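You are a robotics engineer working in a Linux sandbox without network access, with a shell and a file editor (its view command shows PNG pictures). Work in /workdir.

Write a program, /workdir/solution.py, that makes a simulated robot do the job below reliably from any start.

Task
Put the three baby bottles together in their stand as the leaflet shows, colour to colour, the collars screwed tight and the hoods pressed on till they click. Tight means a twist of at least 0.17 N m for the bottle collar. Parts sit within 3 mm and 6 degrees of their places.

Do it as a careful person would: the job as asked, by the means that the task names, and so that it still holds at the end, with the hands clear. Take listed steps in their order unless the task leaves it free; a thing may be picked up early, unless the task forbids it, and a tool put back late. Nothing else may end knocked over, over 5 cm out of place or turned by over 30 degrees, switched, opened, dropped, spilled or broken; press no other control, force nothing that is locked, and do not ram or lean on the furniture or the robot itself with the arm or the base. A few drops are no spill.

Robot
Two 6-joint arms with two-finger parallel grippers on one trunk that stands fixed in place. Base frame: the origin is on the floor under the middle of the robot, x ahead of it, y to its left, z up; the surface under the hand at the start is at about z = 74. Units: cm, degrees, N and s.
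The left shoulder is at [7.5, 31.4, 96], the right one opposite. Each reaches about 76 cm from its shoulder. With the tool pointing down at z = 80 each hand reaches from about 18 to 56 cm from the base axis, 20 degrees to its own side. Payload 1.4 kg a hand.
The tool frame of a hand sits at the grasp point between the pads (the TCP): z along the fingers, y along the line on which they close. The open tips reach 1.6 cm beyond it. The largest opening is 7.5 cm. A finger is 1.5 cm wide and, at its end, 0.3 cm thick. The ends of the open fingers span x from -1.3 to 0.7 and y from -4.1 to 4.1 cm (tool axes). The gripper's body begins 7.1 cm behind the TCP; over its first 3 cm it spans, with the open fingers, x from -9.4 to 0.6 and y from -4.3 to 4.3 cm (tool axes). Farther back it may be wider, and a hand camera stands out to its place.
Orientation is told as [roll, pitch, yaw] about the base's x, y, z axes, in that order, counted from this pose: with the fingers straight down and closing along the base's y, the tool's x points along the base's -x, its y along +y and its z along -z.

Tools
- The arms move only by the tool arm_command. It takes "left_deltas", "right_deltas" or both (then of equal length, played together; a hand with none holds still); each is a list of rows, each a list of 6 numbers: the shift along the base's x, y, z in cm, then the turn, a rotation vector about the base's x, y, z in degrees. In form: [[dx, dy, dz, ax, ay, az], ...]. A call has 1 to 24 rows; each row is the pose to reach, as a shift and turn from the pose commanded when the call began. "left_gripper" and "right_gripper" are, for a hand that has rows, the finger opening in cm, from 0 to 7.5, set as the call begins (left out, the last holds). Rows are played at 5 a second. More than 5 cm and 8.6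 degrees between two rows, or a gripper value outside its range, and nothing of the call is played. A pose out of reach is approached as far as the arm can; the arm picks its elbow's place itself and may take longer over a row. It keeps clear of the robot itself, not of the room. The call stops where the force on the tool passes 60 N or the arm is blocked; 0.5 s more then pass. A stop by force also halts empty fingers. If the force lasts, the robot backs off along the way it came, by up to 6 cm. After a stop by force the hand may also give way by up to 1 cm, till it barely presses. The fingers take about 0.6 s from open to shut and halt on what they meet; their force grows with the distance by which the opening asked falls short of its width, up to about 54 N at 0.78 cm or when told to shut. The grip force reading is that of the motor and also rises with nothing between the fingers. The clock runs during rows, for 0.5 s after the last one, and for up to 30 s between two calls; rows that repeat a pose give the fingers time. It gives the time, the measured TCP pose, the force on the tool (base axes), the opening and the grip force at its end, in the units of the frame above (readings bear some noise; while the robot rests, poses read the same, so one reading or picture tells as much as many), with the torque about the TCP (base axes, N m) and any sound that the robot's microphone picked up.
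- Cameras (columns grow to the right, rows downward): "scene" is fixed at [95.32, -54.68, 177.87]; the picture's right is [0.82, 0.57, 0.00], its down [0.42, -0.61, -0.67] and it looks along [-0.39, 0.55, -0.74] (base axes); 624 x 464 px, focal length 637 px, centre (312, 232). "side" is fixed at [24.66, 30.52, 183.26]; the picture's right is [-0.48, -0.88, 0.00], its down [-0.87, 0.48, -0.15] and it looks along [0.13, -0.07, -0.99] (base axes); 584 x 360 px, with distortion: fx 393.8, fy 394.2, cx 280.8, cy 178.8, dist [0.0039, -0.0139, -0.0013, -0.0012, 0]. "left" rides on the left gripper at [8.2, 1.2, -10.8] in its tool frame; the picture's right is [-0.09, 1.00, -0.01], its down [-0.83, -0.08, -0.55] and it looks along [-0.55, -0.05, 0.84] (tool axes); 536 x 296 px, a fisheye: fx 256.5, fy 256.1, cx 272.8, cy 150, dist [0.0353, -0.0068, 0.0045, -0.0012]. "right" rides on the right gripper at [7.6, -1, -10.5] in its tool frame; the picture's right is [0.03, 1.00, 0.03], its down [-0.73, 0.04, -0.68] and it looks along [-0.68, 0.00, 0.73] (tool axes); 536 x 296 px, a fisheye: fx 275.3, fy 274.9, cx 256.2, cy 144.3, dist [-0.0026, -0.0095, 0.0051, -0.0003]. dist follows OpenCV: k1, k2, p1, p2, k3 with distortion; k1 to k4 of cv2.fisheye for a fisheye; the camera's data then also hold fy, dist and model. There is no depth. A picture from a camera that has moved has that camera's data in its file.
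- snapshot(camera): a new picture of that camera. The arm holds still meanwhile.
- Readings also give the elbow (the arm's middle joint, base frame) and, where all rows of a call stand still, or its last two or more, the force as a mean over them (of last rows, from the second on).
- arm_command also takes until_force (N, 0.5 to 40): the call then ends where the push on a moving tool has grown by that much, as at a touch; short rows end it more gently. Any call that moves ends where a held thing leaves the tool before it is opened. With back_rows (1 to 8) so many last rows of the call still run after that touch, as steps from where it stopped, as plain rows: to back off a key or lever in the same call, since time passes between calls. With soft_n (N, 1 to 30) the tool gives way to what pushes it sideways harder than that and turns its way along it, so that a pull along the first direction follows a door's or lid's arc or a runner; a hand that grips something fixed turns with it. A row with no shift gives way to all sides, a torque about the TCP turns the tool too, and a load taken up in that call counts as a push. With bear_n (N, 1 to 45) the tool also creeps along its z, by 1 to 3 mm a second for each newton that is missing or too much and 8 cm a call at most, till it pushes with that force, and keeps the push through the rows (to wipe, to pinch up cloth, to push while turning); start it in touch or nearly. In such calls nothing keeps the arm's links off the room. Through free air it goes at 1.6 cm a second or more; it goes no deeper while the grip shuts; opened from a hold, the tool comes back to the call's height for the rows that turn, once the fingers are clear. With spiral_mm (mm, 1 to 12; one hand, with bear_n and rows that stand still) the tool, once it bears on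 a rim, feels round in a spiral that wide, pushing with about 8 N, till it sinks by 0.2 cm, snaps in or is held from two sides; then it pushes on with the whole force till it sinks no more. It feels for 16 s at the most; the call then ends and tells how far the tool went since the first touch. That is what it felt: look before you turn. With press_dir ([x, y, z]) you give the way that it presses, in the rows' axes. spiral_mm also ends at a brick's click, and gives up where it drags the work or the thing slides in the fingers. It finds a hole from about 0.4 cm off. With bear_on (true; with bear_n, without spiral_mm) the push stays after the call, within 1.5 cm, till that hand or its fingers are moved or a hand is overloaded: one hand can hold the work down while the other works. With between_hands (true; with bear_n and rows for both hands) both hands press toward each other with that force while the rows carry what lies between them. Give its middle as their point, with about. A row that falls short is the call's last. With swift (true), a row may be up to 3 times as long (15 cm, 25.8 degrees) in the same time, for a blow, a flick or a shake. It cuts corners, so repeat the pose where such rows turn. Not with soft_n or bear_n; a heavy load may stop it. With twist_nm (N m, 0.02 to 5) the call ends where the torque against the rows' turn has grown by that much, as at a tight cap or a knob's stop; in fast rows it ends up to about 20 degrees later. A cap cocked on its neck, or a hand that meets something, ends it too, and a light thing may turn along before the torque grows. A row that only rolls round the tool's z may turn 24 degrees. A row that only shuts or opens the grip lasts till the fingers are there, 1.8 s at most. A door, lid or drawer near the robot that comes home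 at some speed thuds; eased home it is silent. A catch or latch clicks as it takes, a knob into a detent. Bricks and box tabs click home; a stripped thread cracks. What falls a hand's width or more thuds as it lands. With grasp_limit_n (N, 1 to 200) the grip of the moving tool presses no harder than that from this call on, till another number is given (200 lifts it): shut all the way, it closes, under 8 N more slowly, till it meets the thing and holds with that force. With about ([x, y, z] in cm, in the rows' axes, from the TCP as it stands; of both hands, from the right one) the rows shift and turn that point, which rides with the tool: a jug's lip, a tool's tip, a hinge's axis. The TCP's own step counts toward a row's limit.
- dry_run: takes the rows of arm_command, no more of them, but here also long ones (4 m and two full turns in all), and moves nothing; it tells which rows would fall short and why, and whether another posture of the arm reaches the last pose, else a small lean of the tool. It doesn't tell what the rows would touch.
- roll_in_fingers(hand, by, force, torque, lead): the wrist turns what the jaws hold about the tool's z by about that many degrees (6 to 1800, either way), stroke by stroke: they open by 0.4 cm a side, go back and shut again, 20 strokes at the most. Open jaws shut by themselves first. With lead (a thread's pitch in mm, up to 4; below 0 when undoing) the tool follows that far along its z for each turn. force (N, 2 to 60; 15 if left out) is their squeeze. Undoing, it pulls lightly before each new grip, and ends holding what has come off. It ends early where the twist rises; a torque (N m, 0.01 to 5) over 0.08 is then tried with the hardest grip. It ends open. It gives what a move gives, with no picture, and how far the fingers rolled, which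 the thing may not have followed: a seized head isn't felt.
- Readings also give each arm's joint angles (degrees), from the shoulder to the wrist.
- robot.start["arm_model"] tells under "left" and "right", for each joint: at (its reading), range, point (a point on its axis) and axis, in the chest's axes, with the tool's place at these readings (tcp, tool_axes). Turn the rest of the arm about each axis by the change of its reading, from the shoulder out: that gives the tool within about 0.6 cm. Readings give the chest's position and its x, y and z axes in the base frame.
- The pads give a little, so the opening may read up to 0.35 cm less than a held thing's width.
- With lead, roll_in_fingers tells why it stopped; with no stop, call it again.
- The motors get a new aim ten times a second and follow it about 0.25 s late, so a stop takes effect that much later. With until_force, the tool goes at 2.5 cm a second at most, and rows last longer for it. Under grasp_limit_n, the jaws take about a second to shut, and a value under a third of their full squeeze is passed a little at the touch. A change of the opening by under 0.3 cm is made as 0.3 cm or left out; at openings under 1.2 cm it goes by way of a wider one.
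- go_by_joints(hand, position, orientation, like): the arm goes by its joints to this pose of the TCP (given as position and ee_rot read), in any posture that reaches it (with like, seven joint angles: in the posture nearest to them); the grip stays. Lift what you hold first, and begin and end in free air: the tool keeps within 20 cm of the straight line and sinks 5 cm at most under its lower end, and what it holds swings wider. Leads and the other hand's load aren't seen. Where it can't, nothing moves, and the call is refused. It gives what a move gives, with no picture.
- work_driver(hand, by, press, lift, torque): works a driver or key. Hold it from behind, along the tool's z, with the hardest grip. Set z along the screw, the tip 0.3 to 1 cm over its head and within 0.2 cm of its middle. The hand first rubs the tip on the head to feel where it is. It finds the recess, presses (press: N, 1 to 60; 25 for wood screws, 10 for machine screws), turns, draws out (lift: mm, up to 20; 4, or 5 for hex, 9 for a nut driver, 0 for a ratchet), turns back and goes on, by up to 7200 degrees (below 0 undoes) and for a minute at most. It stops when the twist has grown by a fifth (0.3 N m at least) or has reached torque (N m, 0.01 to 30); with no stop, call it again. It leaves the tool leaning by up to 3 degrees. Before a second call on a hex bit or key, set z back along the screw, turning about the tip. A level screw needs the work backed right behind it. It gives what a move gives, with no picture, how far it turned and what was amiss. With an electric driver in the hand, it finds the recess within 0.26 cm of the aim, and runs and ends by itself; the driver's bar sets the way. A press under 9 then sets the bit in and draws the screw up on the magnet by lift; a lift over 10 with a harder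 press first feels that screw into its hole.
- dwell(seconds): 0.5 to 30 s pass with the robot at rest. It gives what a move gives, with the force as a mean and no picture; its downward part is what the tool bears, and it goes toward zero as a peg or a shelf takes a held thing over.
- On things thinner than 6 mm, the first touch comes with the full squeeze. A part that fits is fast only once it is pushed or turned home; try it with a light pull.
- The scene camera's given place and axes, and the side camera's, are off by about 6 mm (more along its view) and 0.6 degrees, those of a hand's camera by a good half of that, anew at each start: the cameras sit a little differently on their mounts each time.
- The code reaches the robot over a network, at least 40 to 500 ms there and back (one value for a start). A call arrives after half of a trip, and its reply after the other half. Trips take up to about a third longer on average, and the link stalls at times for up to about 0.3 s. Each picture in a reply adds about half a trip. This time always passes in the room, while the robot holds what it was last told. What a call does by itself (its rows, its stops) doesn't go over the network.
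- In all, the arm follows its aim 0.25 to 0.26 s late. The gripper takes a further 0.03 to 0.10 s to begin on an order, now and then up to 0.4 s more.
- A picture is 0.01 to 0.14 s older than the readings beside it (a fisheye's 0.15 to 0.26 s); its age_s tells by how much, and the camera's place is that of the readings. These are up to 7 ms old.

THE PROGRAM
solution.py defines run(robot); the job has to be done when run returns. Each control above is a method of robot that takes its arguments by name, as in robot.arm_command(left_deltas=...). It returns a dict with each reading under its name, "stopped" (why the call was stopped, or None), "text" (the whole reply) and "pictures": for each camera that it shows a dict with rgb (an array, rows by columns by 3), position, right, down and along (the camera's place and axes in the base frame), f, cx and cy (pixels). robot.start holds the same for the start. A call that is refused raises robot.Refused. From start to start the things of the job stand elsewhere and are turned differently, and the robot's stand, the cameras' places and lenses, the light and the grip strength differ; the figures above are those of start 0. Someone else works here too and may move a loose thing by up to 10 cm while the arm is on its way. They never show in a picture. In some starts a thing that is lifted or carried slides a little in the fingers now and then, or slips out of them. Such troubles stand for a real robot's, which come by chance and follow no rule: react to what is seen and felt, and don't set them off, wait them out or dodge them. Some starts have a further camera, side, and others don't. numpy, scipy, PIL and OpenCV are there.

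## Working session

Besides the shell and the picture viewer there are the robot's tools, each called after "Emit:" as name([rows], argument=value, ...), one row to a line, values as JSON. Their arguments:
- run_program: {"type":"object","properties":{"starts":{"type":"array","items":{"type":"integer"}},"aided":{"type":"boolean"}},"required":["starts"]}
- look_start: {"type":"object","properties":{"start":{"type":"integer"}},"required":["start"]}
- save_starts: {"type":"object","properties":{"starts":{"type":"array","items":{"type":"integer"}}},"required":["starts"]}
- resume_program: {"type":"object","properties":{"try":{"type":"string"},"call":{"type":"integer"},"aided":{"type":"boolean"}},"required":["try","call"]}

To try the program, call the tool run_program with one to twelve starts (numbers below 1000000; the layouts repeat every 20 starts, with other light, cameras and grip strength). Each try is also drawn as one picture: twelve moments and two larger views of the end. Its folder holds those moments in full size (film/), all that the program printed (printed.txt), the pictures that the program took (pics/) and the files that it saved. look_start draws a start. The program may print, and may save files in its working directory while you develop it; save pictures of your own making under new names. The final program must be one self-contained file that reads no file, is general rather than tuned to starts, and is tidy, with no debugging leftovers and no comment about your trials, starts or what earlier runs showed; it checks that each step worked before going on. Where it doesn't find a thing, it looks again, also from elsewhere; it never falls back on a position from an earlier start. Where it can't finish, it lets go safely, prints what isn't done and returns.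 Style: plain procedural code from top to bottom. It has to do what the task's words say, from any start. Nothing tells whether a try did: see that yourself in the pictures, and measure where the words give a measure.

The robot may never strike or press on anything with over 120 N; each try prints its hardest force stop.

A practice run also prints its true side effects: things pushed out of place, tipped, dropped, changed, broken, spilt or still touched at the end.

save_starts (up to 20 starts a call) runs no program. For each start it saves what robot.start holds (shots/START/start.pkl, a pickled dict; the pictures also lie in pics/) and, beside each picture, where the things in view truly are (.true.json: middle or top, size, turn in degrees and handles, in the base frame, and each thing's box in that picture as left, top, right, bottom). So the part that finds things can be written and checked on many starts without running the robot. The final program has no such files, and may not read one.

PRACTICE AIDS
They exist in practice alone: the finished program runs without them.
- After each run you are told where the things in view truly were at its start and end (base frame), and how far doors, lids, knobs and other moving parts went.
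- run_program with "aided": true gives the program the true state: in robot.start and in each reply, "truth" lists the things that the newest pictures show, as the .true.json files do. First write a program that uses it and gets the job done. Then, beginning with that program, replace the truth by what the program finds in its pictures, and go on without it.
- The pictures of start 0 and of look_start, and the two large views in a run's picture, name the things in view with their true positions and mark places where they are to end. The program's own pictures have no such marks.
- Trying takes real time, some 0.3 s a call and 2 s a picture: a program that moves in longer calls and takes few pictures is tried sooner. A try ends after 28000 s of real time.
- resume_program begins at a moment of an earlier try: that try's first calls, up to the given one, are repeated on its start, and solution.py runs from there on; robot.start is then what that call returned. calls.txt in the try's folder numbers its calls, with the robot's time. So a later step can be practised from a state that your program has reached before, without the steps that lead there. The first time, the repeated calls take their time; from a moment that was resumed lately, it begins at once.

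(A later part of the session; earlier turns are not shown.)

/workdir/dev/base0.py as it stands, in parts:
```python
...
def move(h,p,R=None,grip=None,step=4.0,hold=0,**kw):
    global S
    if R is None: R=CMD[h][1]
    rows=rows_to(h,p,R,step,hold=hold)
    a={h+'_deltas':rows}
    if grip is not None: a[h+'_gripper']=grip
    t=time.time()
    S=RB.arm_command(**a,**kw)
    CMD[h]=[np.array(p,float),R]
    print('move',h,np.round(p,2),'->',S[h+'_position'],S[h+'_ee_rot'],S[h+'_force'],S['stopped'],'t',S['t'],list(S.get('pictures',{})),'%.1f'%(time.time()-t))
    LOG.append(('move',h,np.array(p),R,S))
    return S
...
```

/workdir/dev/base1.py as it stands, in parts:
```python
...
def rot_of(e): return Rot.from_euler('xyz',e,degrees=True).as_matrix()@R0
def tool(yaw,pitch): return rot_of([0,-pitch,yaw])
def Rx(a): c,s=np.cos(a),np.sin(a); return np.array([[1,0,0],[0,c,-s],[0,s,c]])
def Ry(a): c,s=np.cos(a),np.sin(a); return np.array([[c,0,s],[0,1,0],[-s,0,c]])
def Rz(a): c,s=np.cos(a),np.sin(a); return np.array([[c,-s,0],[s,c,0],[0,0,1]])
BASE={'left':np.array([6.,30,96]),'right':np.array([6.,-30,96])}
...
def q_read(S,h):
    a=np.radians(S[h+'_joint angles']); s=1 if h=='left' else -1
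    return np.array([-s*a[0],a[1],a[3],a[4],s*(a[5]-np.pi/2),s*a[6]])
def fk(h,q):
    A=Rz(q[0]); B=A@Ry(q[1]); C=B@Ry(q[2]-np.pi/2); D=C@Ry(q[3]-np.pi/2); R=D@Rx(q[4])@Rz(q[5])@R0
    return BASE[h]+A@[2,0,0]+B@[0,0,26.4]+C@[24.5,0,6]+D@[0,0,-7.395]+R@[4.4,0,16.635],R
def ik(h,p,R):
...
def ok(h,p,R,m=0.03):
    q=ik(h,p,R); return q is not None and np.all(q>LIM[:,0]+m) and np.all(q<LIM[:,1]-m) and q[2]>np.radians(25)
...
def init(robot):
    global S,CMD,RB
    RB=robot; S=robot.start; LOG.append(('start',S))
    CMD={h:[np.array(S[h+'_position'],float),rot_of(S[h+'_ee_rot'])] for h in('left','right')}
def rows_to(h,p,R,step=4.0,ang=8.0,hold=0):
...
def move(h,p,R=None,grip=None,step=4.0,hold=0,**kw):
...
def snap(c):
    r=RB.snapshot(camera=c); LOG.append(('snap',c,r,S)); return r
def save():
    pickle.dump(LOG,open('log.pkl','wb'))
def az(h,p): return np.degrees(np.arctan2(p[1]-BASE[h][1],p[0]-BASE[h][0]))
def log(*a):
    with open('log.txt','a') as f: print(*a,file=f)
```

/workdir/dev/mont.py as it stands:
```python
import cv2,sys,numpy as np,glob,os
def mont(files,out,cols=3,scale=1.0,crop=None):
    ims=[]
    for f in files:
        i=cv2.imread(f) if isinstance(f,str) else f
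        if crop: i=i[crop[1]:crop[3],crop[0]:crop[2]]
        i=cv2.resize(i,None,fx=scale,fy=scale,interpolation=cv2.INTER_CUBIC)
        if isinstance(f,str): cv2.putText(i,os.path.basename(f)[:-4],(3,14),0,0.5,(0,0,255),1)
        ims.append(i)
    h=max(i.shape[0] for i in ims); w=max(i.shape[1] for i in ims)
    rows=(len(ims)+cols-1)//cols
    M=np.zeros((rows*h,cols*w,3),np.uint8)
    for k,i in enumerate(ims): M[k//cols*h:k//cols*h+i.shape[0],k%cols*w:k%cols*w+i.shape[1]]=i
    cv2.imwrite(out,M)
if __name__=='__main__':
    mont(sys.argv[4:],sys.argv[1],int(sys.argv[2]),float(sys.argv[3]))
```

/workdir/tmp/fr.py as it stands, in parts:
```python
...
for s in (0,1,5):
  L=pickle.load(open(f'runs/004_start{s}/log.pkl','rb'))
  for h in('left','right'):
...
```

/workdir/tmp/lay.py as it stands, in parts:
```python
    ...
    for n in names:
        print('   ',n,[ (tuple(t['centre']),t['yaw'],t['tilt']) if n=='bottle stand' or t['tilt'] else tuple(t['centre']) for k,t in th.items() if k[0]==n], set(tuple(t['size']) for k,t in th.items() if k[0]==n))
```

View /workdir/tmp/m.png

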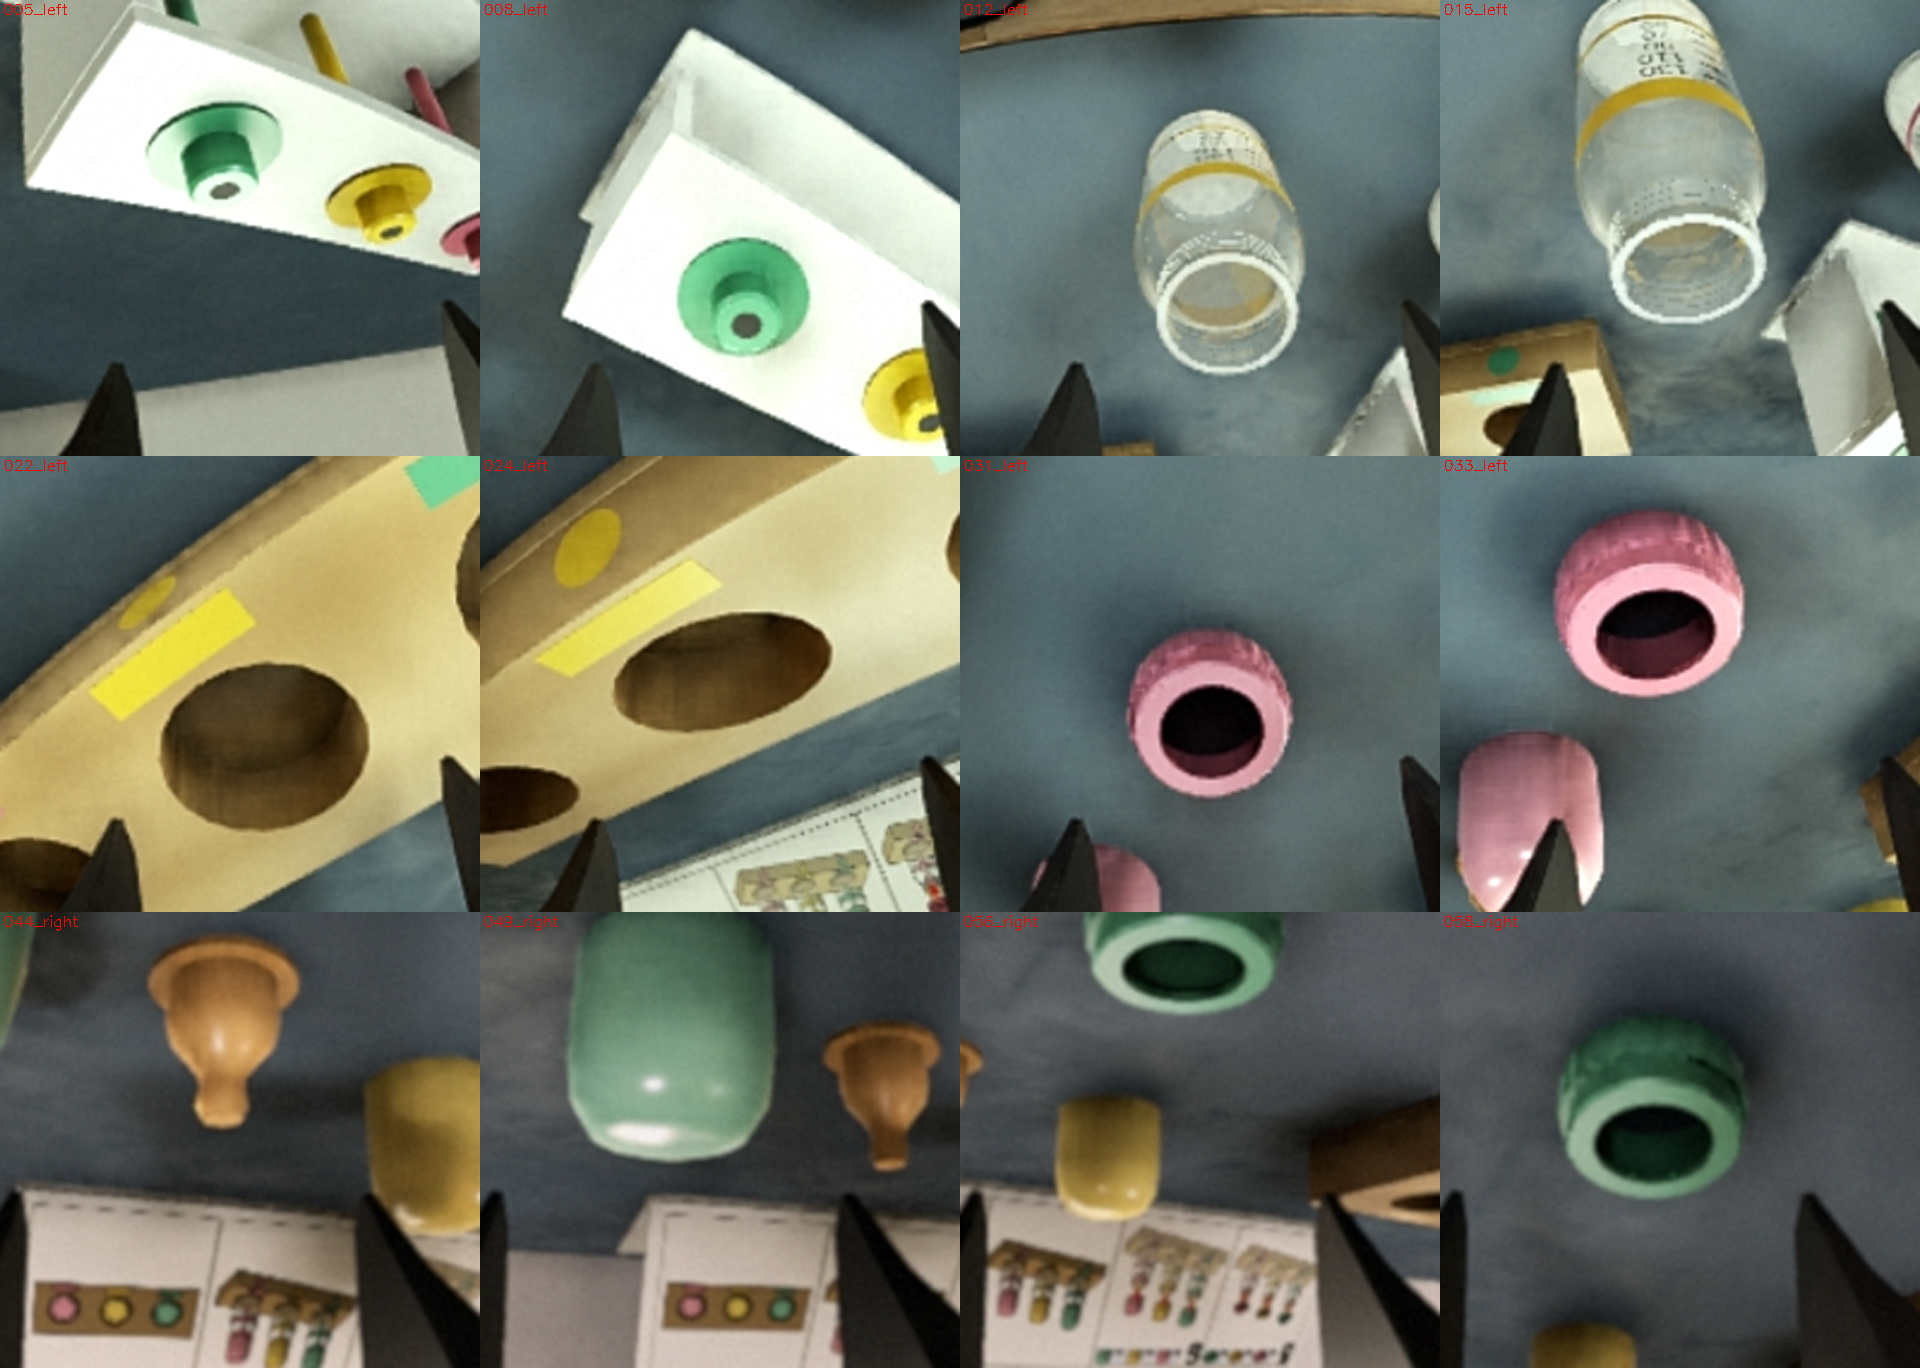

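```bash
cd /workdir; cat > dev/vis0.py <<'E'
import numpy as np, cv2
from scipy.spatial.transform import Rotation as Rot
def rv(w): return cv2.Rodrigues(np.asarray(w,float))[0]
SH={
 'collar':np.array([[0,0],[2.3,0],[2.3,1.4],[2.1,1.42],[2.1,2.1],[1.35,2.1],[1.35,2.0]]),
 'hood':np.array([[0,0],[2.3,0],[2.3,1.6],[2.25,3.2],[1.9,4.2],[1.2,4.7],[0,4.8]]),
 'teat':np.array([[0,0],[1.8,0],[1.8,.2],[1.25,.2],[1.25,1.1],[1.05,1.8],[.55,2.5],[.45,3.0],[.53,3.4],[.4,3.8],[0,3.8]]),
 'vent':np.array([[0,0],[1.8,0],[1.8,.15],[.8,.15],[.8,1.25],[.7,1.35],[0,1.35]]),
 'bottle':np.array([[0,0],[2.2,0],[2.55,.5],[2.55,9],[1.85,10.4],[1.85,12.2],[0,12.2]]),
}
def project(pic,P):
    r=np.hypot(P[...,0],P[...,1])+1e-9; th=np.arctan2(r,P[...,2]); t=th*th; k=pic['dist']
    s=th*(1+t*(k[0]+t*(k[1]+t*(k[2]+t*k[3]))))/r
    return np.stack([pic['cx']+pic['f']*P[...,0]*s,pic['cy']+pic['fy']*P[...,1]*s],-1)
def unproject(pic,uv):
    uv=np.asarray(uv,float); x=(uv[...,0]-pic['cx'])/pic['f']; y=(uv[...,1]-pic['cy'])/pic['fy']; d=np.hypot(x,y)+1e-9; th=d.copy(); k=pic['dist']
    for _ in range(6):
        t=th*th; th=d/(1+t*(k[0]+t*(k[1]+t*(k[2]+t*k[3]))))
    return np.stack([x/d*np.sin(th),y/d*np.sin(th),np.cos(th)],-1)
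def ring(r,z,step):
    n=max(12,int(2*np.pi*r/step)); a=(np.arange(n)+.5)*2*np.pi/n; u=np.c_[np.cos(a),np.sin(a),0*a]
    return u*r+[0,0,z],np.c_[-u[:,1],u[:,0],0*a],u
def inside(prof,P,shrink=0.04):
    r=np.hypot(P[...,0],P[...,1])+shrink; z=P[...,2]; res=np.zeros(r.shape,bool)
    for (r0,z0),(r1,z1) in zip(prof[:-1],prof[1:]):
        if z1>z0+1e-6: res|=(z>=z0+(shrink if z0==prof[0,1] else 0))&(z<=z1-(shrink if z1==prof[:,1].max() else 0))&(r<r0+(r1-r0)*(z-z0)/(z1-z0))
    return res
def blocked(prof,X,c,shrink=0.04):
    mid=np.array([0,0,(prof[:,1].max()+prof[:,1].min())/2]); rad=np.hypot(prof[:,0].max(),prof[:,1].max()-mid[2])
    d=c-X; L=np.linalg.norm(d,axis=1,keepdims=True); d=d/L
    t0=((mid-X)*d).sum(1,keepdims=True)
    t=np.clip(t0+np.linspace(-rad,rad,int(rad*14))[None],0.05,L)
    return inside(prof,X[:,None]+t[...,None]*d[:,None],shrink).any(1)
def outline(prof,c,step,creases=()):
    """points, tangents, outward normals, profile parameter"""
    d=np.diff(prof,axis=0); ln=np.hypot(*d.T); n=np.c_[d[:,1],-d[:,0]]/ln[:,None]
    rho=np.hypot(c[0],c[1])+1e-9; a0=np.arctan2(c[1],c[0]); out=[]
    for i in range(len(d)):
        if abs(n[i,0])>1e-3:
            cs=(prof[i,0]*n[i,0]-n[i,1]*(c[2]-prof[i,1]))/(n[i,0]*rho)
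            if abs(cs)<1:
                for a in (a0+np.arccos(cs),a0-np.arccos(cs)):
                    u=np.array([np.cos(a),np.sin(a),0]); t=d[i,0]*u+[0,0,d[i,1]]; x0=prof[i,0]*u+[0,0,prof[i,1]]
                    v=c-x0; m=int(np.linalg.norm(np.cross(t,v))/np.linalg.norm(v)/step+.5)
                    if m:
                        s=(np.arange(m)+.5)/m
                        out.append((x0+s[:,None]*t,np.tile(t/ln[i],(m,1)),np.tile(n[i,0]*u+[0,0,n[i,1]],(m,1)),i+s))
        if i and prof[i,0]>0:
            X,T,u=ring(prof[i,0],prof[i,1],step); v=c-X
            Na=n[i-1,0]*u+[0,0,n[i-1,1]]; Nb=n[i,0]*u+[0,0,n[i,1]]
            fa=(Na*v).sum(1); fb=(Nb*v).sum(1)
            convex=d[i-1,0]*d[i,1]-d[i-1,1]*d[i,0]>0
            k=((fa>0)!=(fb>0))&convex
            if i in creases: k=(fa>0)|(fb>0)
            N=Na*np.abs(fb)[:,None]+Nb*np.abs(fa)[:,None]; N/=np.linalg.norm(N,axis=1,keepdims=True)+1e-9
            if i in creases: N=u*np.sign(n[i-1,0]+n[i,0])
            out.append((X[k],T[k],N[k],np.full(k.sum(),float(i))))
    X,T,N,s=[np.concatenate(a) for a in zip(*out)]
    k=~blocked(prof,X,c)
    return X[k],T[k],N[k],s[k]
STAND=dict(pitch=8.0,r=2.65,h=3.4,L=13.5,W=4.5)
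def stand_outline(c,step):
    out=[]; L,W,H=STAND['L'],STAND['W'],STAND['h']
    for k in(-1,0,1):
        X,T,u=ring(STAND['r'],H,step); out.append((X+[k*STAND['pitch'],0,0],T,u,np.full(len(X),k+1.)))
    for j,(n,t,a,b) in enumerate((([1,0,0],[0,1,0],L,W),([-1,0,0],[0,1,0],L,W),([0,1,0],[1,0,0],W,L),([0,-1,0],[1,0,0],W,L))):
        n=np.array(n,float);t=np.array(t,float); s=np.arange(-b+.4,b-.3,step*1.5)[:,None]
        z=0 if c@n>a else H
        out.append((n*a+s*t+[0,0,z],np.tile(t,(len(s),1)),np.tile(n,(len(s),1)),np.full(len(s),3.+j+(10 if z==0 else 0))))
    return [np.concatenate(a) for a in zip(*out)]
def prep(pic):
    lab=cv2.cvtColor(pic['rgb'].astype(np.float32)/255,cv2.COLOR_RGB2Lab); pic['lab']=lab
    f=cv2.GaussianBlur(lab*np.float32([.8,1,1]),(0,0),.7); pic['feat']=f
    gx=cv2.Scharr(f,cv2.CV_32F,1,0)/32; gy=cv2.Scharr(f,cv2.CV_32F,0,1)/32
    xx=(gx*gx).sum(2);yy=(gy*gy).sum(2);xy=(gx*gy).sum(2); m=xx+yy
    pic['ori']=cv2.GaussianBlur(np.dstack([xx-yy,2*xy])/(m+4)[...,None],(0,0),.8)
def sample(img,uv):
    uv=uv.astype(np.float32); sh=uv.shape[:-1]; uv=uv.reshape(sh[0],-1,2)
    return cv2.remap(img,uv[...,0],uv[...,1],cv2.INTER_LINEAR,borderMode=cv2.BORDER_REPLICATE).reshape(sh+img.shape[2:])
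def image_pts(pic,Xc,Tc,Nc):
    uv=project(pic,Xc); t=project(pic,Xc+Tc*.01)-uv; o=project(pic,Xc+Nc*.01)-uv
    n=np.c_[t[:,1],-t[:,0]]; n/=np.linalg.norm(n,axis=1,keepdims=True)+1e-12
    return uv,n*np.where((n*o).sum(1)<0,-1,1)[:,None]
def shift_score(pic,uv,n,rad,st=1):
    g=np.arange(-rad,rad+1,st); D=np.stack(np.meshgrid(g,g),-1).reshape(-1,2)
    o=sample(pic['ori'],uv[:,None]+D[None])
    sc=(o[...,0]*(n[:,0]**2-n[:,1]**2)[:,None]+o[...,1]*(2*n[:,0]*n[:,1])[:,None]).mean(0)
    return D,sc
def edge_search(pic,uv,n,L):
    t=np.arange(-L-1,L+1.01,.5); v=sample(pic['feat'],uv[:,None]+t[None,:,None]*n[:,None])
    g=np.linalg.norm(v[:,2:]-v[:,:-2],axis=2); t=t[1:-1]
    pk=(g[:,1:-1]>=g[:,:-2])&(g[:,1:-1]>g[:,2:])
    s=np.where(pk,g[:,1:-1]*np.exp(-.5*(t[1:-1]/L)**2),0); i=s.argmax(1)+1; r=np.arange(len(uv))
    a,b,c=g[r,i-1],g[r,i],g[r,i+1]
    return t[i]+.25*(a-c)/np.minimum(a-2*b+c,-1e-6)*pk.any(1),np.where(pk.any(1),b,0)
def jac(pic,Xc,n):
    uv=project(pic,Xc); return np.stack([((project(pic,Xc+e*1e-3)-uv)*n).sum(1)/1e-3 for e in np.eye(3)],1)
E
cat > dev/gt.py <<'E'
import sys; sys.path.insert(0,'/workdir/dev')
from vis0 import *
import base1 as B, pickle
np.set_printoptions(precision=2,suppress=True,linewidth=170)
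KIND={'bottle collar':'collar','bottle hood':'hood','latex teat':'teat','vent tube':'vent','vented baby bottle':'bottle','bottle stand':'stand'}
def objs_of(truth):
    O=[]
    for t in truth:
        k=KIND.get(t['name'])
        if not k: continue
        z=t['foot_top_z'][0] if k!='vent' else t['foot_top_z'][1]-SH['vent'][:,1].max()
        O.append(dict(kind=k,p=np.r_[t['centre'][:2],z],R=B.Rz(np.radians(t['yaw'])) if k=='stand' else np.eye(3)))
    return O
def finger_mask(pics):
    m=np.max([cv2.GaussianBlur(p['rgb'].max(2),(0,0),1) for p in pics],0) if len(pics)<4 else np.percentile([cv2.GaussianBlur(p['rgb'].max(2),(0,0),1) for p in pics],80,axis=0)
    d=(m<np.percentile(m,50)*.6).astype(np.uint8); d[230:]=1
    return cv2.dilate(d,np.ones((9,9),np.uint8))>0
def model_pts(pic,c,Rc,O,mask,px=2.5):
    res=[]
    for j,o in enumerate(O):
        oc=Rc.T@(o['p']-c)
        if np.arctan2(np.hypot(oc[0],oc[1]),oc[2])>1.25: continue
        step=px*np.linalg.norm(oc)/pic['f']; cl=o['R'].T@(c-o['p'])
        if o['kind']=='stand': X,T,N,s=stand_outline(cl,step)
        else: X,T,N,s=outline(SH[o['kind']],cl,step,creases=(5,) if o['kind']=='collar' else ())
        Xw=X@o['R'].T+o['p']; k=np.ones(len(X),bool)
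        for o2 in O:
            if o2 is not o and o2['kind'] in SH and np.linalg.norm(np.cross(o2['p']-c,o['p']-c))/np.linalg.norm(o['p']-c)<22:
                k&=~blocked(SH[o2['kind']],Xw-o2['p'],c-o2['p'],-.15)
        Xc=(Xw-c)@Rc; uv,n=image_pts(pic,Xc,T@o['R'].T@Rc,N@o['R'].T@Rc)
        k&=(uv[:,0]>4)&(uv[:,0]<531)&(uv[:,1]>4)&(uv[:,1]<291)&(np.hypot(*Xc[:,:2].T)<Xc[:,2]*1.6)
        k[k]&=~mask[uv[k,1].astype(int),uv[k,0].astype(int)]
        if k.sum()>5: res.append(dict(j=j,kind=o['kind'],Xw=Xw[k],Xc=Xc[k],uv=uv[k],n=n[k],s=s[k],N=N[k],X=X[k]))
    return res
def cam_of(pic):
    U,_,V=np.linalg.svd(np.c_[pic['right'],pic['down'],pic['along']]); return np.array(pic['position'],float),U@V
def fit_pose(pic,O,mask,init=None):
    if 'feat' not in pic: prep(pic)
    c0,R0=cam_of(pic); c,Rc=(c0.copy(),R0.copy()) if init is None else init
    for it,(mode,L) in enumerate([('g',28),('g',8),('o',7),('o',3),('e',3),('e',2),('e',1.5),('e',1.5)][0 if init is None else 3:]):
        M=model_pts(pic,c,Rc,O,mask)
        if not M: return None
        A=[];b=[];w=[]
        if mode=='g':
            D,sc=shift_score(pic,np.concatenate([m['uv'] for m in M])[::2],np.concatenate([m['n'] for m in M])[::2],L,2 if L>10 else 1); d=D[sc.argmax()]
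        for m in M:
            J=jac(pic,m['Xc'],m['n'])@Rc.T
            if mode=='o':
                D,sc=shift_score(pic,m['uv'],m['n'],L); d=D[sc.argmax()]
            if mode=='e': e,g=edge_search(pic,m['uv'],m['n'],L); wt=g/(g+3)
            else: e=m['n']@d; wt=np.ones(len(e))*(.3 if mode=='g' else max(sc.max(),0)**2)
            if m['kind']=='bottle': wt=wt*.2
            m['e']=e;m['w']=wt
            A.append(np.c_[-J,-np.cross(m['Xw']-c,J)]);b.append(e);w.append(wt)
        A=np.concatenate(A);b=np.concatenate(b);w=np.concatenate(w)
        P=np.diag([1/.6**2]*3+[1/.07**2]*3)*(3 if mode=='e' else 30); x0=np.r_[c0-c,Rot.from_matrix(R0@Rc.T).as_rotvec()]; x=np.zeros(6)
        for _ in range(5):
            ww=w/(1+((b-A@x)/(.6 if mode=='e' else 3))**2) if _ or mode=='e' else w
            H=A.T@(A*ww[:,None])+P; x=np.linalg.solve(H,A.T@(ww*b)+P@x0)
        c=c+x[:3];Rc=rv(x[3:])@Rc
    return dict(c=c,R=Rc,M=M,q=np.mean((np.abs(b)<.8)&(w>.05)),n=len(b),H=H)
def draw(pic,M,sc=3):
    im=cv2.resize(pic['rgb'][...,::-1],None,fx=sc,fy=sc,interpolation=cv2.INTER_CUBIC)
    for m in M:
        for u in m['uv']: cv2.circle(im,tuple(np.round((u+.5)*sc-.5).astype(int)),1,(0,0,255),-1)
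    return im
def load(path):
    L=pickle.load(open(path+'/log.pkl','rb')); out={'left':[],'right':[]}
    for l in L:
        if l[0]=='snap' and l[1] in out: p=l[2]['pictures'][l[1]]; p['S']=l[3]; p['truth']=l[2].get('truth'); out[l[1]].append(p)
    return L[0][1],out
E
cat > tmp/t.py <<'E'
import sys; sys.path.insert(0,'/workdir/dev')
from gt import *
from mont import mont
S,P=load('runs/004_start0'); O=objs_of(S['truth']); ims=[]
for h in P:
    mask=finger_mask(P[h])
    for i,p in enumerate(P[h][:10]):
        f=fit_pose(p,O,mask); c0,R0=cam_of(p)
        if not f: continue
        dR=f['R']@R0.T; tcp=np.array(p['S'][h+'_position']); Rt=B.rot_of(p['S'][h+'_ee_rot'])
        print(h,i,f['n'],'%.2f'%f['q'],f['c']+dR@(tcp-c0)-tcp,Rot.from_matrix(dR).as_rotvec(degrees=True),Rt.T@Rot.from_matrix(dR).as_rotvec(degrees=True))
        if i in (0,3): ims.append(draw(p,f['M'],2)[:450])
mont(ims,'tmp/m.png',2,0.9)
E
time python3 tmp/t.py
```

```text
left 0 436 0.72 [-0.05  0.15 -0.22] [ 1.78  1.45 -0.89] [-1.96  0.68  1.32]
left 1 285 0.85 [ 0.26  0.13 -0.14] [ 2.53  0.08 -0.85] [-2.1  -0.58  1.54]
left 2 773 0.80 [ 0.07 -0.02 -0.24] [ 2.09  0.59 -1.35] [-1.7   0.86  1.71]
left 3 726 0.81 [ 0.27  0.25 -0.1 ] [ 2.56 -1.15 -0.1 ] [-2.13 -0.96  1.55]
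left 4 231 0.78 [ 0.11  0.29 -0.26] [ 2.14  0.09 -0.43] [-1.45  0.65  1.5 ]
left 5 455 0.87 [0.39 0.17 0.09] [ 2.63 -0.85 -0.14] [-2.23 -0.5   1.57]
left 6 828 0.84 [ 0.01  0.21 -0.2 ] [ 2.53 -0.   -0.31] [-2.01 -0.45  1.51]
left 7 442 0.85 [ 0.46  0.22 -0.05] [ 2.55 -0.39 -0.46] [-2.12 -0.24  1.52]
left 8 596 0.78 [-0.1   0.1  -0.21] [ 1.93  1.14 -0.51] [-1.64  0.72  1.44]
left 9 802 0.84 [ 0.43  0.29 -0.17] [ 2.43 -1.63 -1.02] [-2.11 -1.62  1.59]
right 0 727 0.85 [ 0.02 -1.05  0.11] [-1.25  2.22  0.2 ] [ 0.04  2.55 -0.19]
right 1 541 0.69 [-0.17 -0.92  0.4 ] [-0.37  2.54  0.3 ] [-1.61  2.02 -0.15]
right 2 456 0.71 [-0.1  -0.28  0.5 ] [0.28 2.76 0.22] [-0.15  2.77 -0.17]
right 3 459 0.81 [-0.2  -0.37  0.01] [0.6  2.7  0.86] [-2.03  2.06 -0.22]
right 4 729 0.72 [-0.19 -1.01  0.13] [-0.84  2.02  0.41] [ 0.25  2.16 -0.46]
right 5 607 0.83 [-0.55 -0.64  0.15] [-0.32  1.95  0.76] [-0.91  1.85 -0.49]
right 6 601 0.78 [-0.06 -1.31 -0.25] [-1.64  1.68  0.49] [-0.26  2.35 -0.41]
right 7 581 0.84 [-0.48 -0.55 -0.26] [-0.75  2.1   1.25] [-0.03  2.1  -1.46]
right 8 411 0.78 [-0.19 -0.74  0.36] [-0.45  1.35 -0.14] [0.02 1.42 0.13]
right 9 732 0.83 [-0.57 -0.63 -0.24] [-0.51  1.95  1.24] [-0.66  2.02 -1.04]
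real	0m6.900s
user	0m6.862s
sys	0m0.204s
```

View /workdir/tmp/m.png

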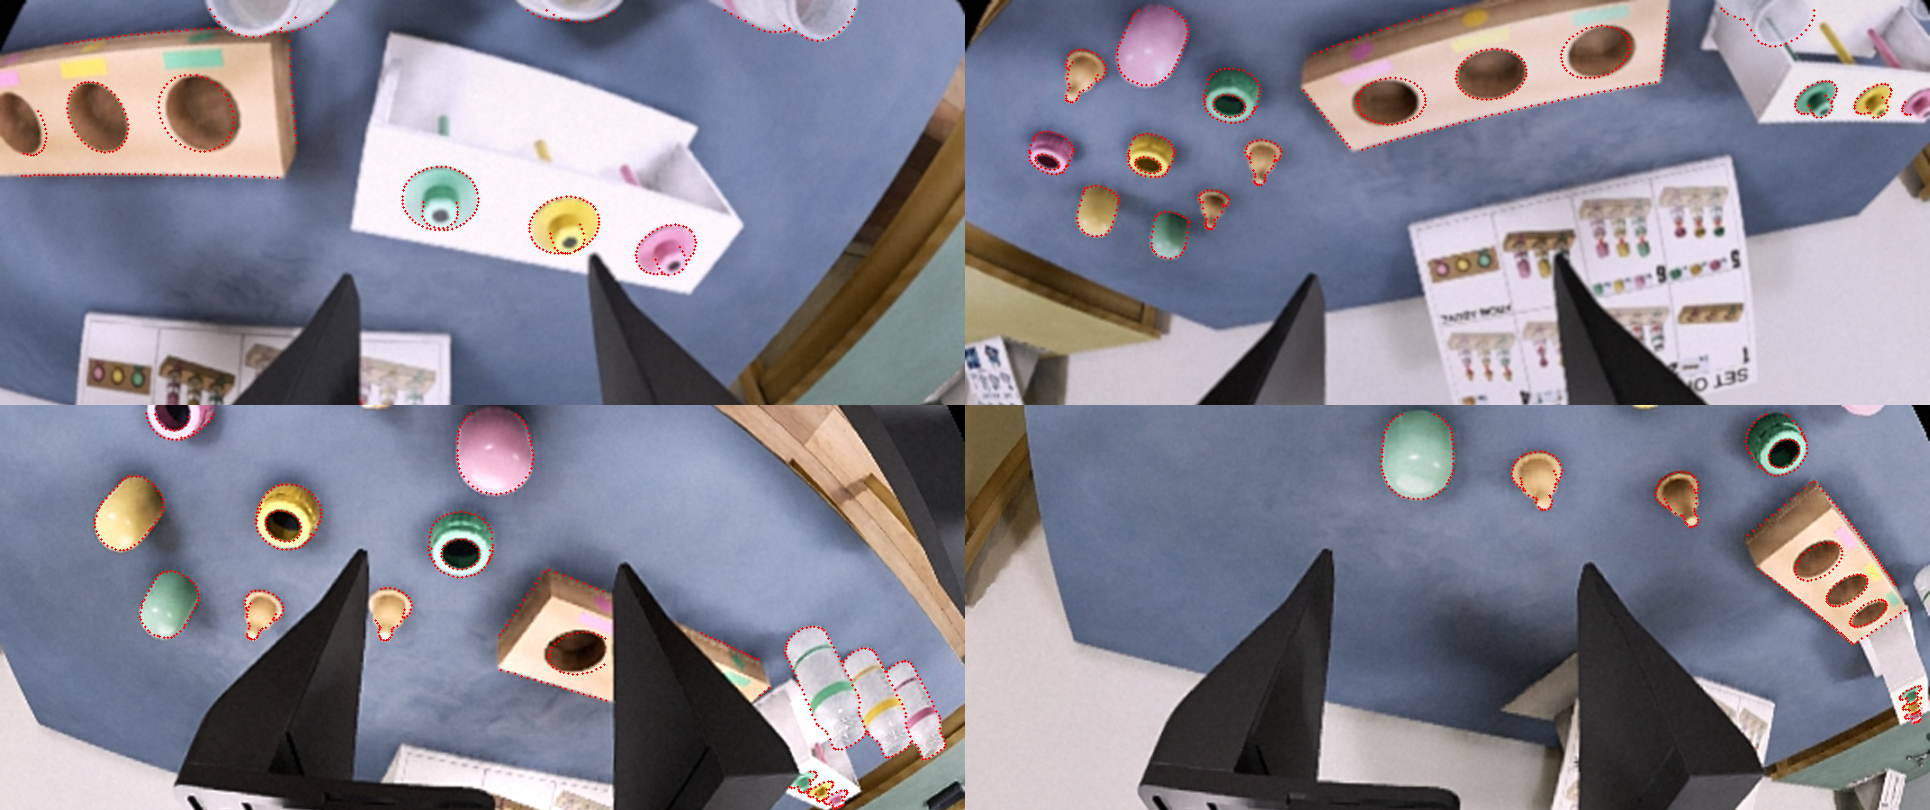

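```bash
cd /workdir; cat > dev/ba0.py <<'E'
import sys; sys.path.insert(0,'/workdir/dev')
from gt import *
import scipy.sparse as sp, scipy.sparse.linalg as sl
STAND['pitch']=8.5
SH['hood']=np.array([[0,0],[2.3,0],[2.3,1.2],[2.29,2.4],[2.25,3.2],[2.1,3.7],[1.9,4.2],[1.55,4.5],[1.2,4.7],[0,4.8]])
SH['bottle']=np.array([[0,0],[2.2,0],[2.55,.5],[2.55,4],[2.55,8.2],[2.45,9],[2.2,9.7],[1.85,10.4],[1.85,12.2],[0,12.2]])
SH0={k:v.copy() for k,v in SH.items()}
runs=['004_start0','004_start1','004_start5','005_start15']
D=[]
for r in runs:
    S,P=load('runs/'+r); O=objs_of(S['truth'])
    for o in O: o['p0']=o['p'].copy(); o['dy']=0
    fs=[]
    for h in P:
        mask=finger_mask(P[h])
        for p in P[h]:
            f=fit_pose(p,O,mask)
            if f and f['q']>.6 and f['n']>150: fs.append(dict(p=p,h=h,mask=mask,c=f['c'],R=f['R']))
    D.append((r,O,fs)); print(r,len(fs))
bias={}
for it in range(5):
    idx={}
    def ix(k,n=1):
        if k not in idx: idx[k]=np.arange(n)+sum(len(v) for v in idx.values())
        return idx[k]
    I=[];Jc=[];V=[];b=[];nr=0;stat={}
    def add(cols,A,e,w):
        global nr
        n=len(e); cols=np.broadcast_to(cols,A.shape); I.append(np.repeat(np.arange(n)+nr,A.shape[1]));Jc.append(cols.ravel());V.append((A*w[:,None]).ravel());b.append(e*w);nr+=n
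    def prior(cols,e,s): add(np.array(cols)[:,None],np.ones((len(cols),1)),np.array(e,float)*np.ones(len(cols)),np.ones(len(cols))/s)
    for r,O,fs in D:
        for i,f in enumerate(fs):
            p=f['p']
            for m in model_pts(p,f['c'],f['R'],O,f['mask']):
                o=O[m['j']]; e,g=edge_search(p,m['uv'],m['n'],2 if it<2 else 1.5); J=jac(p,m['Xc'],m['n'])@f['R'].T
                bs=bias.get((r,f['h']),0); sg=np.ones(len(e))
                if m['kind']=='stand': sg[m['s']<3]=-1
                if m['kind']=='collar': sg[m['s']==5]=1
                e=e-bs*sg
                w=np.sqrt(g/(g+3)/(1+(e/.5)**2))/.6*(.4 if m['kind']=='bottle' else 1)
                stat.setdefault(m['kind'],[]).append(e[g>2])
                cols=list(ix((r,i),6))+list(ix((r,'o',m['j']),2))+list(ix((r,'z',m['kind']=='vent')))+list(ix((r,f['h'],'b')))
                A=np.c_[-J,-np.cross(m['Xw']-f['c'],J),J,sg]; cols=np.tile(cols,(len(e),1)); Jo=J@o['R']
                if m['kind']=='stand':
                    s=m['s']; rad=(Jo*m['N']).sum(1)
                    A=np.c_[A,np.cross(m['Xw']-o['p'],J)[:,2],Jo[:,0]*(s-1)*(s<3),rad*(s<3),Jo[:,2]*(s<10),rad*np.isin(s%10,(3,4)),rad*np.isin(s%10,(5,6))]
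                    cols=np.c_[cols,np.tile(list(ix((r,'yaw')))+list(ix('stand',5)),(len(e),1))]
                else:
                    n=len(SH[m['kind']]); c=ix(m['kind'],2*n).reshape(n,2); k=m['s'].astype(int); fr=m['s']-k; k2=np.minimum(k+1,n-1)
                    u=m['X']*[1,1,0]; u/=np.linalg.norm(u,axis=1,keepdims=True); jr=(Jo*u).sum(1)
                    A=np.c_[A,jr*(1-fr),Jo[:,2]*(1-fr),jr*fr,Jo[:,2]*fr]; cols=np.c_[cols,c[k],c[k2]]
                add(cols,A,e,w)
            c0,R0=cam_of(p); prior(ix((r,i),6),np.r_[c0-f['c'],Rot.from_matrix(R0@f['R'].T).as_rotvec()],np.r_[1,1,1,.1,.1,.1])
        for j,o in enumerate(O):
            prior(ix((r,'o',j),2),(o['p0']-o['p'])[:2],.01)
            if o['kind']=='stand': prior(ix((r,'yaw')),-o['dy'],.005)
        for v in (0,1): prior(ix((r,'z',bool(v))),[(o['p0']-o['p'])[2] for o in O if (o['kind']=='vent')==v][0],.02)
        for h in('left','right'): prior(ix((r,h,'b')),-bias.get((r,h),0),.01)
    for k in SH:
        n=len(SH[k]); s=np.full((n,2),.03); s[:2,1]=1e-4; s[SH0[k][:,0]==0,0]=1e-4; s[SH0[k][:,1]==SH0[k][:,1].max(),1]=.005
        prior(ix(k,2*n),(SH0[k]-SH[k]).ravel(),s.ravel())
    prior(ix('stand',5),0,.1)
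    A=sp.csr_matrix((np.concatenate(V),(np.concatenate(I),np.concatenate(Jc)))); x=sl.spsolve((A.T@A).tocsc(),A.T@np.concatenate(b))
    for r,O,fs in D:
        for i,f in enumerate(fs): d=x[idx[(r,i)]]; f['c']=f['c']+d[:3]; f['R']=rv(d[3:])@f['R']
        for j,o in enumerate(O):
            o['p']=o['p']+np.r_[x[idx[(r,'o',j)]],x[idx[(r,'z',o['kind']=='vent')]]]
            if o['kind']=='stand': d=x[idx[(r,'yaw')]][0]; o['dy']+=d; o['R']=B.Rz(d)@o['R']
        for h in('left','right'): bias[(r,h)]=bias.get((r,h),0)+x[idx[(r,h,'b')]][0]
    for k in SH: SH[k]=SH[k]+x[idx[k]].reshape(-1,2)
    for k,d in zip(('pitch','r','h','L','W'),x[idx['stand']]): STAND[k]+=d
    print(it,{k:'%.2f'%np.median(np.abs(np.concatenate(v))) for k,v in stat.items()})
print({k:round(float(v),3) for k,v in STAND.items()},{k:round(float(v),2) for k,v in bias.items()})
for k in SH: print(k,SH[k].round(2).tolist())
pickle.dump((SH,STAND,[(r,O,[dict(h=f['h'],c=f['c'],R=f['R'],S=f['p']['S'],read=cam_of(f['p'])) for f in fs]) for r,O,fs in D]),open('tmp/ba0.pkl','wb'))
E
time python3 dev/ba0.py
```

```text
004_start0 46
004_start1 44
004_start5 47
005_start15 17
0 {'stand': '0.29', 'bottle': '0.35', 'vent': '0.42', 'teat': '0.44', 'hood': '0.29', 'collar': '0.43'}
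1 {'stand': '0.13', 'bottle': '0.27', 'vent': '0.28', 'teat': '0.25', 'hood': '0.16', 'collar': '0.23'}
2 {'stand': '0.12', 'bottle': '0.25', 'vent': '0.26', 'teat': '0.20', 'hood': '0.14', 'collar': '0.18'}
3 {'stand': '0.12', 'bottle': '0.24', 'vent': '0.25', 'teat': '0.19', 'hood': '0.13', 'collar': '0.18'}
4 {'stand': '0.12', 'bottle': '0.24', 'vent': '0.25', 'teat': '0.19', 'hood': '0.13', 'collar': '0.17'}
{'pitch': 8.499, 'r': 2.587, 'h': 3.332, 'L': 13.513, 'W': 4.508} {('004_start0', 'left'): 0.02, ('004_start0', 'right'): -0.03, ('004_start1', 'left'): 0.01, ('004_start1', 'right'): 0.01, ('004_start5', 'left'): 0.05, ('004_start5', 'right'): 0.02, ('005_start15', 'left'): -0.01, ('005_start15', 'right'): 0.05}
collar [[0.0, 0.0], [2.25, 0.0], [2.28, 1.2], [2.2, 1.45], [1.99, 2.08], [1.34, 2.06], [1.35, 2.0]]
hood [[0.0, 0.0], [2.31, -0.0], [2.31, 1.2], [2.32, 2.42], [2.25, 3.19], [2.16, 3.77], [1.91, 4.21], [1.68, 4.55], [1.21, 4.72], [0.0, 4.8]]
teat [[0.0, 0.0], [1.72, 0.0], [1.79, 0.21], [1.27, 0.2], [1.35, 1.17], [1.19, 1.77], [0.62, 2.53], [0.54, 2.99], [0.56, 3.46], [0.34, 3.79], [0.0, 3.8]]
vent [[0.0, 0.0], [1.74, -0.0], [1.73, 0.17], [0.81, 0.15], [0.88, 1.24], [0.71, 1.35], [0.0, 1.35]]
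bottle [[0.0, 0.0], [2.24, -0.0], [2.54, 0.47], [2.55, 4.0], [2.58, 8.2], [2.49, 9.01], [2.24, 9.71], [1.87, 10.4], [1.8, 12.2], [0.0, 12.2]]
real	1m27.234s
user	1m26.885s
sys	0m0.820s
```

```bash
cd /workdir; cat > dev/kerr.py <<'E'
import sys; sys.path.insert(0,'/workdir/dev')
from gt import *
from scipy.optimize import least_squares
SHf,ST,D=pickle.load(open('tmp/ba0.pkl','rb'))
def chain(h,q):
    A=B.Rz(q[0]); Bm=A@B.Ry(q[1]); C=Bm@B.Ry(q[2]-np.pi/2); Dm=C@B.Ry(q[3]-np.pi/2); E=Dm@B.Rx(q[4]); R=E@B.Rz(q[5])@B.R0
    p0=B.BASE[h];p1=p0+A@[2,0,0];p2=p1+Bm@[0,0,26.4];p3=p2+C@[24.5,0,6];p4=p3+Dm@[0,0,-7.395]
    return np.array([p0,p1,p2,p3,p4,p4]),np.array([[0,0,1],A[:,1],A[:,1],A[:,1],Dm[:,0],E[:,2]]),p4+R@[4.4,0,16.635],R
def grav(h,q):
    P,A,t,R=chain(h,q)
    coms=[((P[1]+P[2])/2,1.2,1),((P[2]+P[3])/2,.9,2),(P[3]*.3+P[4]*.7,.45,3),(P[4]+R[:,2]*2,.4,4),(P[4]+R[:,2]*8+R[:,0]*1,.6,5)]
    return np.array([sum(A[j]@np.cross(c-P[j],[0,0,-9.8*m])/100 for c,m,k in coms if k>=j) for j in range(6)])
for r,O,fs in D:
  L=pickle.load(open(f'runs/{r}/log.pkl','rb'))
  cmd={l[4]['t']:B.ik(l[1],l[2],l[3]) for l in L if l[0]=='move'}
  for h in ('left','right'):
    F=[f for f in fs if f['h']==h]
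    if len(F)<12: continue
    rows=[];ys=[]
    for f in F:
        q=B.q_read(f['S'],h); P,A,t,R=chain(h,q); c0,Rr=f['read']; dR=f['R']@Rr.T
        pt=c0+Rr[:,2]*25
        y=np.r_[f['c']+dR@(pt-c0)-pt,Rot.from_matrix(dR).as_rotvec()]
        J=np.vstack([np.cross(A,pt-P).T,A.T]); Jm=np.block([[R,np.cross(R.T,pt-t).T],[np.zeros((3,3)),R]])
        Jb=np.block([[np.eye(3),np.cross(np.eye(3),pt-B.BASE[h]).T],[np.zeros((3,3)),np.eye(3)]])
        dq=q-cmd[f['S']['t']]
        rows.append(dict(off=J*np.pi/180,mount=Jm*np.r_[1,1,1,[np.pi/180]*3],grav=J*grav(h,q)*np.pi/180,back=J*np.clip(dq/np.radians([.2,.6,.6,.5,.5,.4]),-1,1)*np.pi/180,base=Jb*np.r_[1,1,1,[np.pi/180]*3],gain=J*(q-np.radians([0,20,90,70,0,0]))*np.pi/180)); ys.append(y)
    W=np.r_[[1/.05]*3,[1/np.radians(.15)]*3]
    for names in (['mount'],['off','mount'],['off','mount','grav'],['off','mount','back'],['off','mount','gain'],['off','mount','grav','back'],['off','mount','grav','back','gain'],['off','mount','grav','back','base']):
        A=np.vstack([np.hstack([r_[n] for n in names])*W[:,None] for r_ in rows]); y=np.concatenate([y*W for y in ys]); w=np.ones(len(y))
        pr=np.concatenate([dict(off=[2]*6,mount=[.4]*3+[3]*3,grav=[1]*6,back=[.5]*6,base=[.5]*6,gain=[1]*6)[n] for n in names])
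        for _ in range(8):
            x=np.linalg.solve(A.T@(A*w[:,None])+np.diag(1/pr**2),A.T@(w*y)); e=y-A@x; w=1/(1+(e/3)**2)
        e=(e.reshape(-1,6)/W)*np.r_[1,1,1,[57.3]*3]
        print(r,h,'+'.join(names).ljust(28),np.median(np.abs(e),0)*1.48)
        if names==['off','mount','grav','back']: print('      ',*[f'{n}{v}' for n,v in zip(names,x.reshape(-1,6))])
E
python3 dev/kerr.py
```

```text
004_start0 left mount                        [0.23 0.15 0.22 0.21 0.75 0.15]
004_start0 left off+mount                    [0.08 0.1  0.04 0.14 0.15 0.1 ]
004_start0 left off+mount+grav               [0.08 0.09 0.06 0.18 0.12 0.11]
004_start0 left off+mount+back               [0.08 0.03 0.04 0.15 0.16 0.04]
004_start0 left off+mount+gain               [0.09 0.08 0.07 0.21 0.13 0.06]
004_start0 left off+mount+grav+back          [0.07 0.04 0.05 0.19 0.13 0.06]
       off[-0.67 -0.2   0.71  0.11  2.56 -0.06] mount[-0.25 -0.18  0.25  0.21 -0.8   0.93] grav[ 0.    0.02 -0.12  0.31  0.75  0.  ] back[0.18 0.04 0.02 0.   0.11 0.11]
004_start0 left off+mount+grav+back+gain     [0.07 0.04 0.05 0.2  0.14 0.04]
004_start0 left off+mount+grav+back+base     [0.03 0.03 0.02 0.06 0.08 0.05]
004_start0 right mount                        [0.27 0.41 0.23 1.02 0.21 0.35]
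004_start0 right off+mount                    [0.14 0.23 0.21 0.3  0.23 0.2 ]
004_start0 right off+mount+grav               [0.08 0.2  0.14 0.31 0.12 0.2 ]
004_start0 right off+mount+back               [0.11 0.25 0.16 0.27 0.14 0.21]
004_start0 right off+mount+gain               [0.1  0.08 0.12 0.29 0.22 0.2 ]
004_start0 right off+mount+grav+back          [0.07 0.27 0.13 0.31 0.18 0.16]
       off[-1.09  0.86 -1.43  1.75  1.28  0.47] mount[-0.15 -0.07 -0.5  -0.22 -0.31 -0.77] grav[ 0.   -0.02  0.21  0.33  2.    0.01] back[ 0.21  0.01 -0.08  0.07  0.01  0.01]
004_start0 right off+mount+grav+back+gain     [0.09 0.07 0.1  0.28 0.14 0.27]
004_start0 right off+mount+grav+back+base     [0.05 0.04 0.03 0.05 0.07 0.05]
004_start1 left mount                        [0.2  0.77 0.19 1.08 0.19 0.15]
004_start1 left off+mount                    [0.07 0.26 0.18 0.21 0.13 0.14]
004_start1 left off+mount+grav               [0.06 0.24 0.06 0.18 0.13 0.14]
004_start1 left off+mount+back               [0.09 0.16 0.17 0.17 0.13 0.08]
004_start1 left off+mount+gain               [0.05 0.08 0.08 0.18 0.31 0.29]
004_start1 left off+mount+grav+back          [0.05 0.2  0.05 0.15 0.16 0.08]
       off[-0.05  0.19 -6.62  2.88 -0.52  0.12] mount[-0.78 -0.03  0.07  0.12 -0.66 -0.12] grav[ 0.   -0.    1.35 -0.89  0.95  0.  ] back[ 0.26  0.06  0.02  0.02 -0.09  0.14]
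004_start1 left off+mount+grav+back+gain     [0.03 0.09 0.06 0.3  0.24 0.31]
004_start1 left off+mount+grav+back+base     [0.04 0.03 0.02 0.04 0.09 0.08]
004_start1 right mount                        [0.3  0.18 0.34 0.97 0.69 0.12]
004_start1 right off+mount                    [0.07 0.18 0.2  0.28 0.17 0.15]
004_start1 right off+mount+grav               [0.11 0.19 0.17 0.23 0.22 0.17]
004_start1 right off+mount+back               [0.1  0.16 0.2  0.22 0.18 0.12]
004_start1 right off+mount+gain               [0.09 0.07 0.17 0.28 0.23 0.24]
004_start1 right off+mount+grav+back          [0.1  0.16 0.16 0.15 0.28 0.09]
       off[ 0.54 -2.97  4.51 -3.39  0.12 -1.5 ] mount[ 0.67  0.08 -0.7   0.22 -0.36  3.04] grav[ 0.    0.13 -0.47  1.2   0.45  0.01] back[0.14 0.1  0.11 0.05 0.16 0.03]
004_start1 right off+mount+grav+back+gain     [0.09 0.1  0.1  0.2  0.24 0.15]
004_start1 right off+mount+grav+back+base     [0.05 0.02 0.03 0.07 0.12 0.05]
004_start5 left mount                        [0.1  0.52 0.15 0.92 0.19 0.13]
004_start5 left off+mount                    [0.1  0.19 0.16 0.2  0.17 0.13]
004_start5 left off+mount+grav               [0.1  0.21 0.04 0.23 0.1  0.14]
004_start5 left off+mount+back               [0.06 0.24 0.14 0.27 0.2  0.11]
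004_start5 left off+mount+gain               [0.08 0.1  0.07 0.24 0.35 0.16]
004_start5 left off+mount+grav+back          [0.06 0.23 0.05 0.3  0.12 0.11]
       off[ 0.13  0.27 -4.29  2.63 -0.01 -1.1 ] mount[-0.65  0.24 -0.46 -0.02 -0.96  1.41] grav[ 0.    0.01  0.77 -0.44  0.94 -0.  ] back[ 0.16  0.01 -0.02  0.04  0.04  0.1 ]
004_start5 left off+mount+grav+back+gain     [0.08 0.08 0.05 0.36 0.21 0.18]
004_start5 left off+mount+grav+back+base     [0.05 0.04 0.02 0.09 0.07 0.14]
004_start5 right mount                        [0.23 0.11 0.1  0.46 0.47 0.19]
004_start5 right off+mount                    [0.1  0.1  0.06 0.22 0.19 0.11]
004_start5 right off+mount+grav               [0.09 0.06 0.06 0.14 0.08 0.11]
004_start5 right off+mount+back               [0.06 0.11 0.08 0.2  0.15 0.11]
004_start5 right off+mount+gain               [0.12 0.07 0.06 0.16 0.1  0.12]
004_start5 right off+mount+grav+back          [0.06 0.09 0.06 0.19 0.08 0.12]
       off[ 0.03 -1.09  1.53 -1.26  0.52  0.11] mount[-0.02  0.64 -0.6  -0.08 -0.58 -2.99] grav[ 0.    0.08 -0.19  0.86  1.06 -0.  ] back[0.14 0.06 0.07 0.01 0.1  0.01]
004_start5 right off+mount+grav+back+gain     [0.07 0.07 0.06 0.17 0.09 0.11]
004_start5 right off+mount+grav+back+base     [0.02 0.04 0.04 0.08 0.08 0.07]
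```

```bash
cd /workdir; cat dev/base1.py > solution.py; cat >> solution.py <<'E'
def run(robot):
    init(robot)
    rng=np.random.default_rng(int(S['left_position'][0]*100))
    snap('scene')
    for h,box in (('left',[[22,5],[48,55]]),('right',[[22,-22],[48,5]])):
        if h=='right': move('left',[30,45,98],tool(30,0))
        else: move('right',[26,-36,98],tool(0,0))
        n=0
        while n<24:
            p=np.r_[rng.uniform(*box),rng.uniform(92,101) if h=='left' else rng.uniform(84,100)]
            if h=='left' and p[1]<15 and CMD[h][0][1]<25: p[2]-=4
            R=tool(az(h,p)*rng.uniform(0,1)+rng.uniform(-45,45),rng.uniform(-10,30))
            if not ok(h,p,R,0.1): continue
            if not all(ok(h,CMD[h][0]+(p-CMD[h][0])*k,Rot.from_rotvec(k*Rot.from_matrix(R@CMD[h][1].T).as_rotvec()).as_matrix()@CMD[h][1]) for k in np.linspace(0.1,1,10)): continue
            n+=1
            move(h,p,R,hold=2); snap(h)
        if h=='left':
            move(h,[34,20,94],tool(-20,5),hold=2); snap(h)
            q=ik(h,*CMD[h])
            for j in (0,4):
              for d in (1.5,-.2,-.2,-.2,-.2,-.3,-.5,-1,.25,.25,.25,.5):
                q[j]+=np.radians(d)*(1.5 if j else 1); move(h,*fk(h,q),hold=1); snap(h)
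    save()
E
```

```text
(no output)
```

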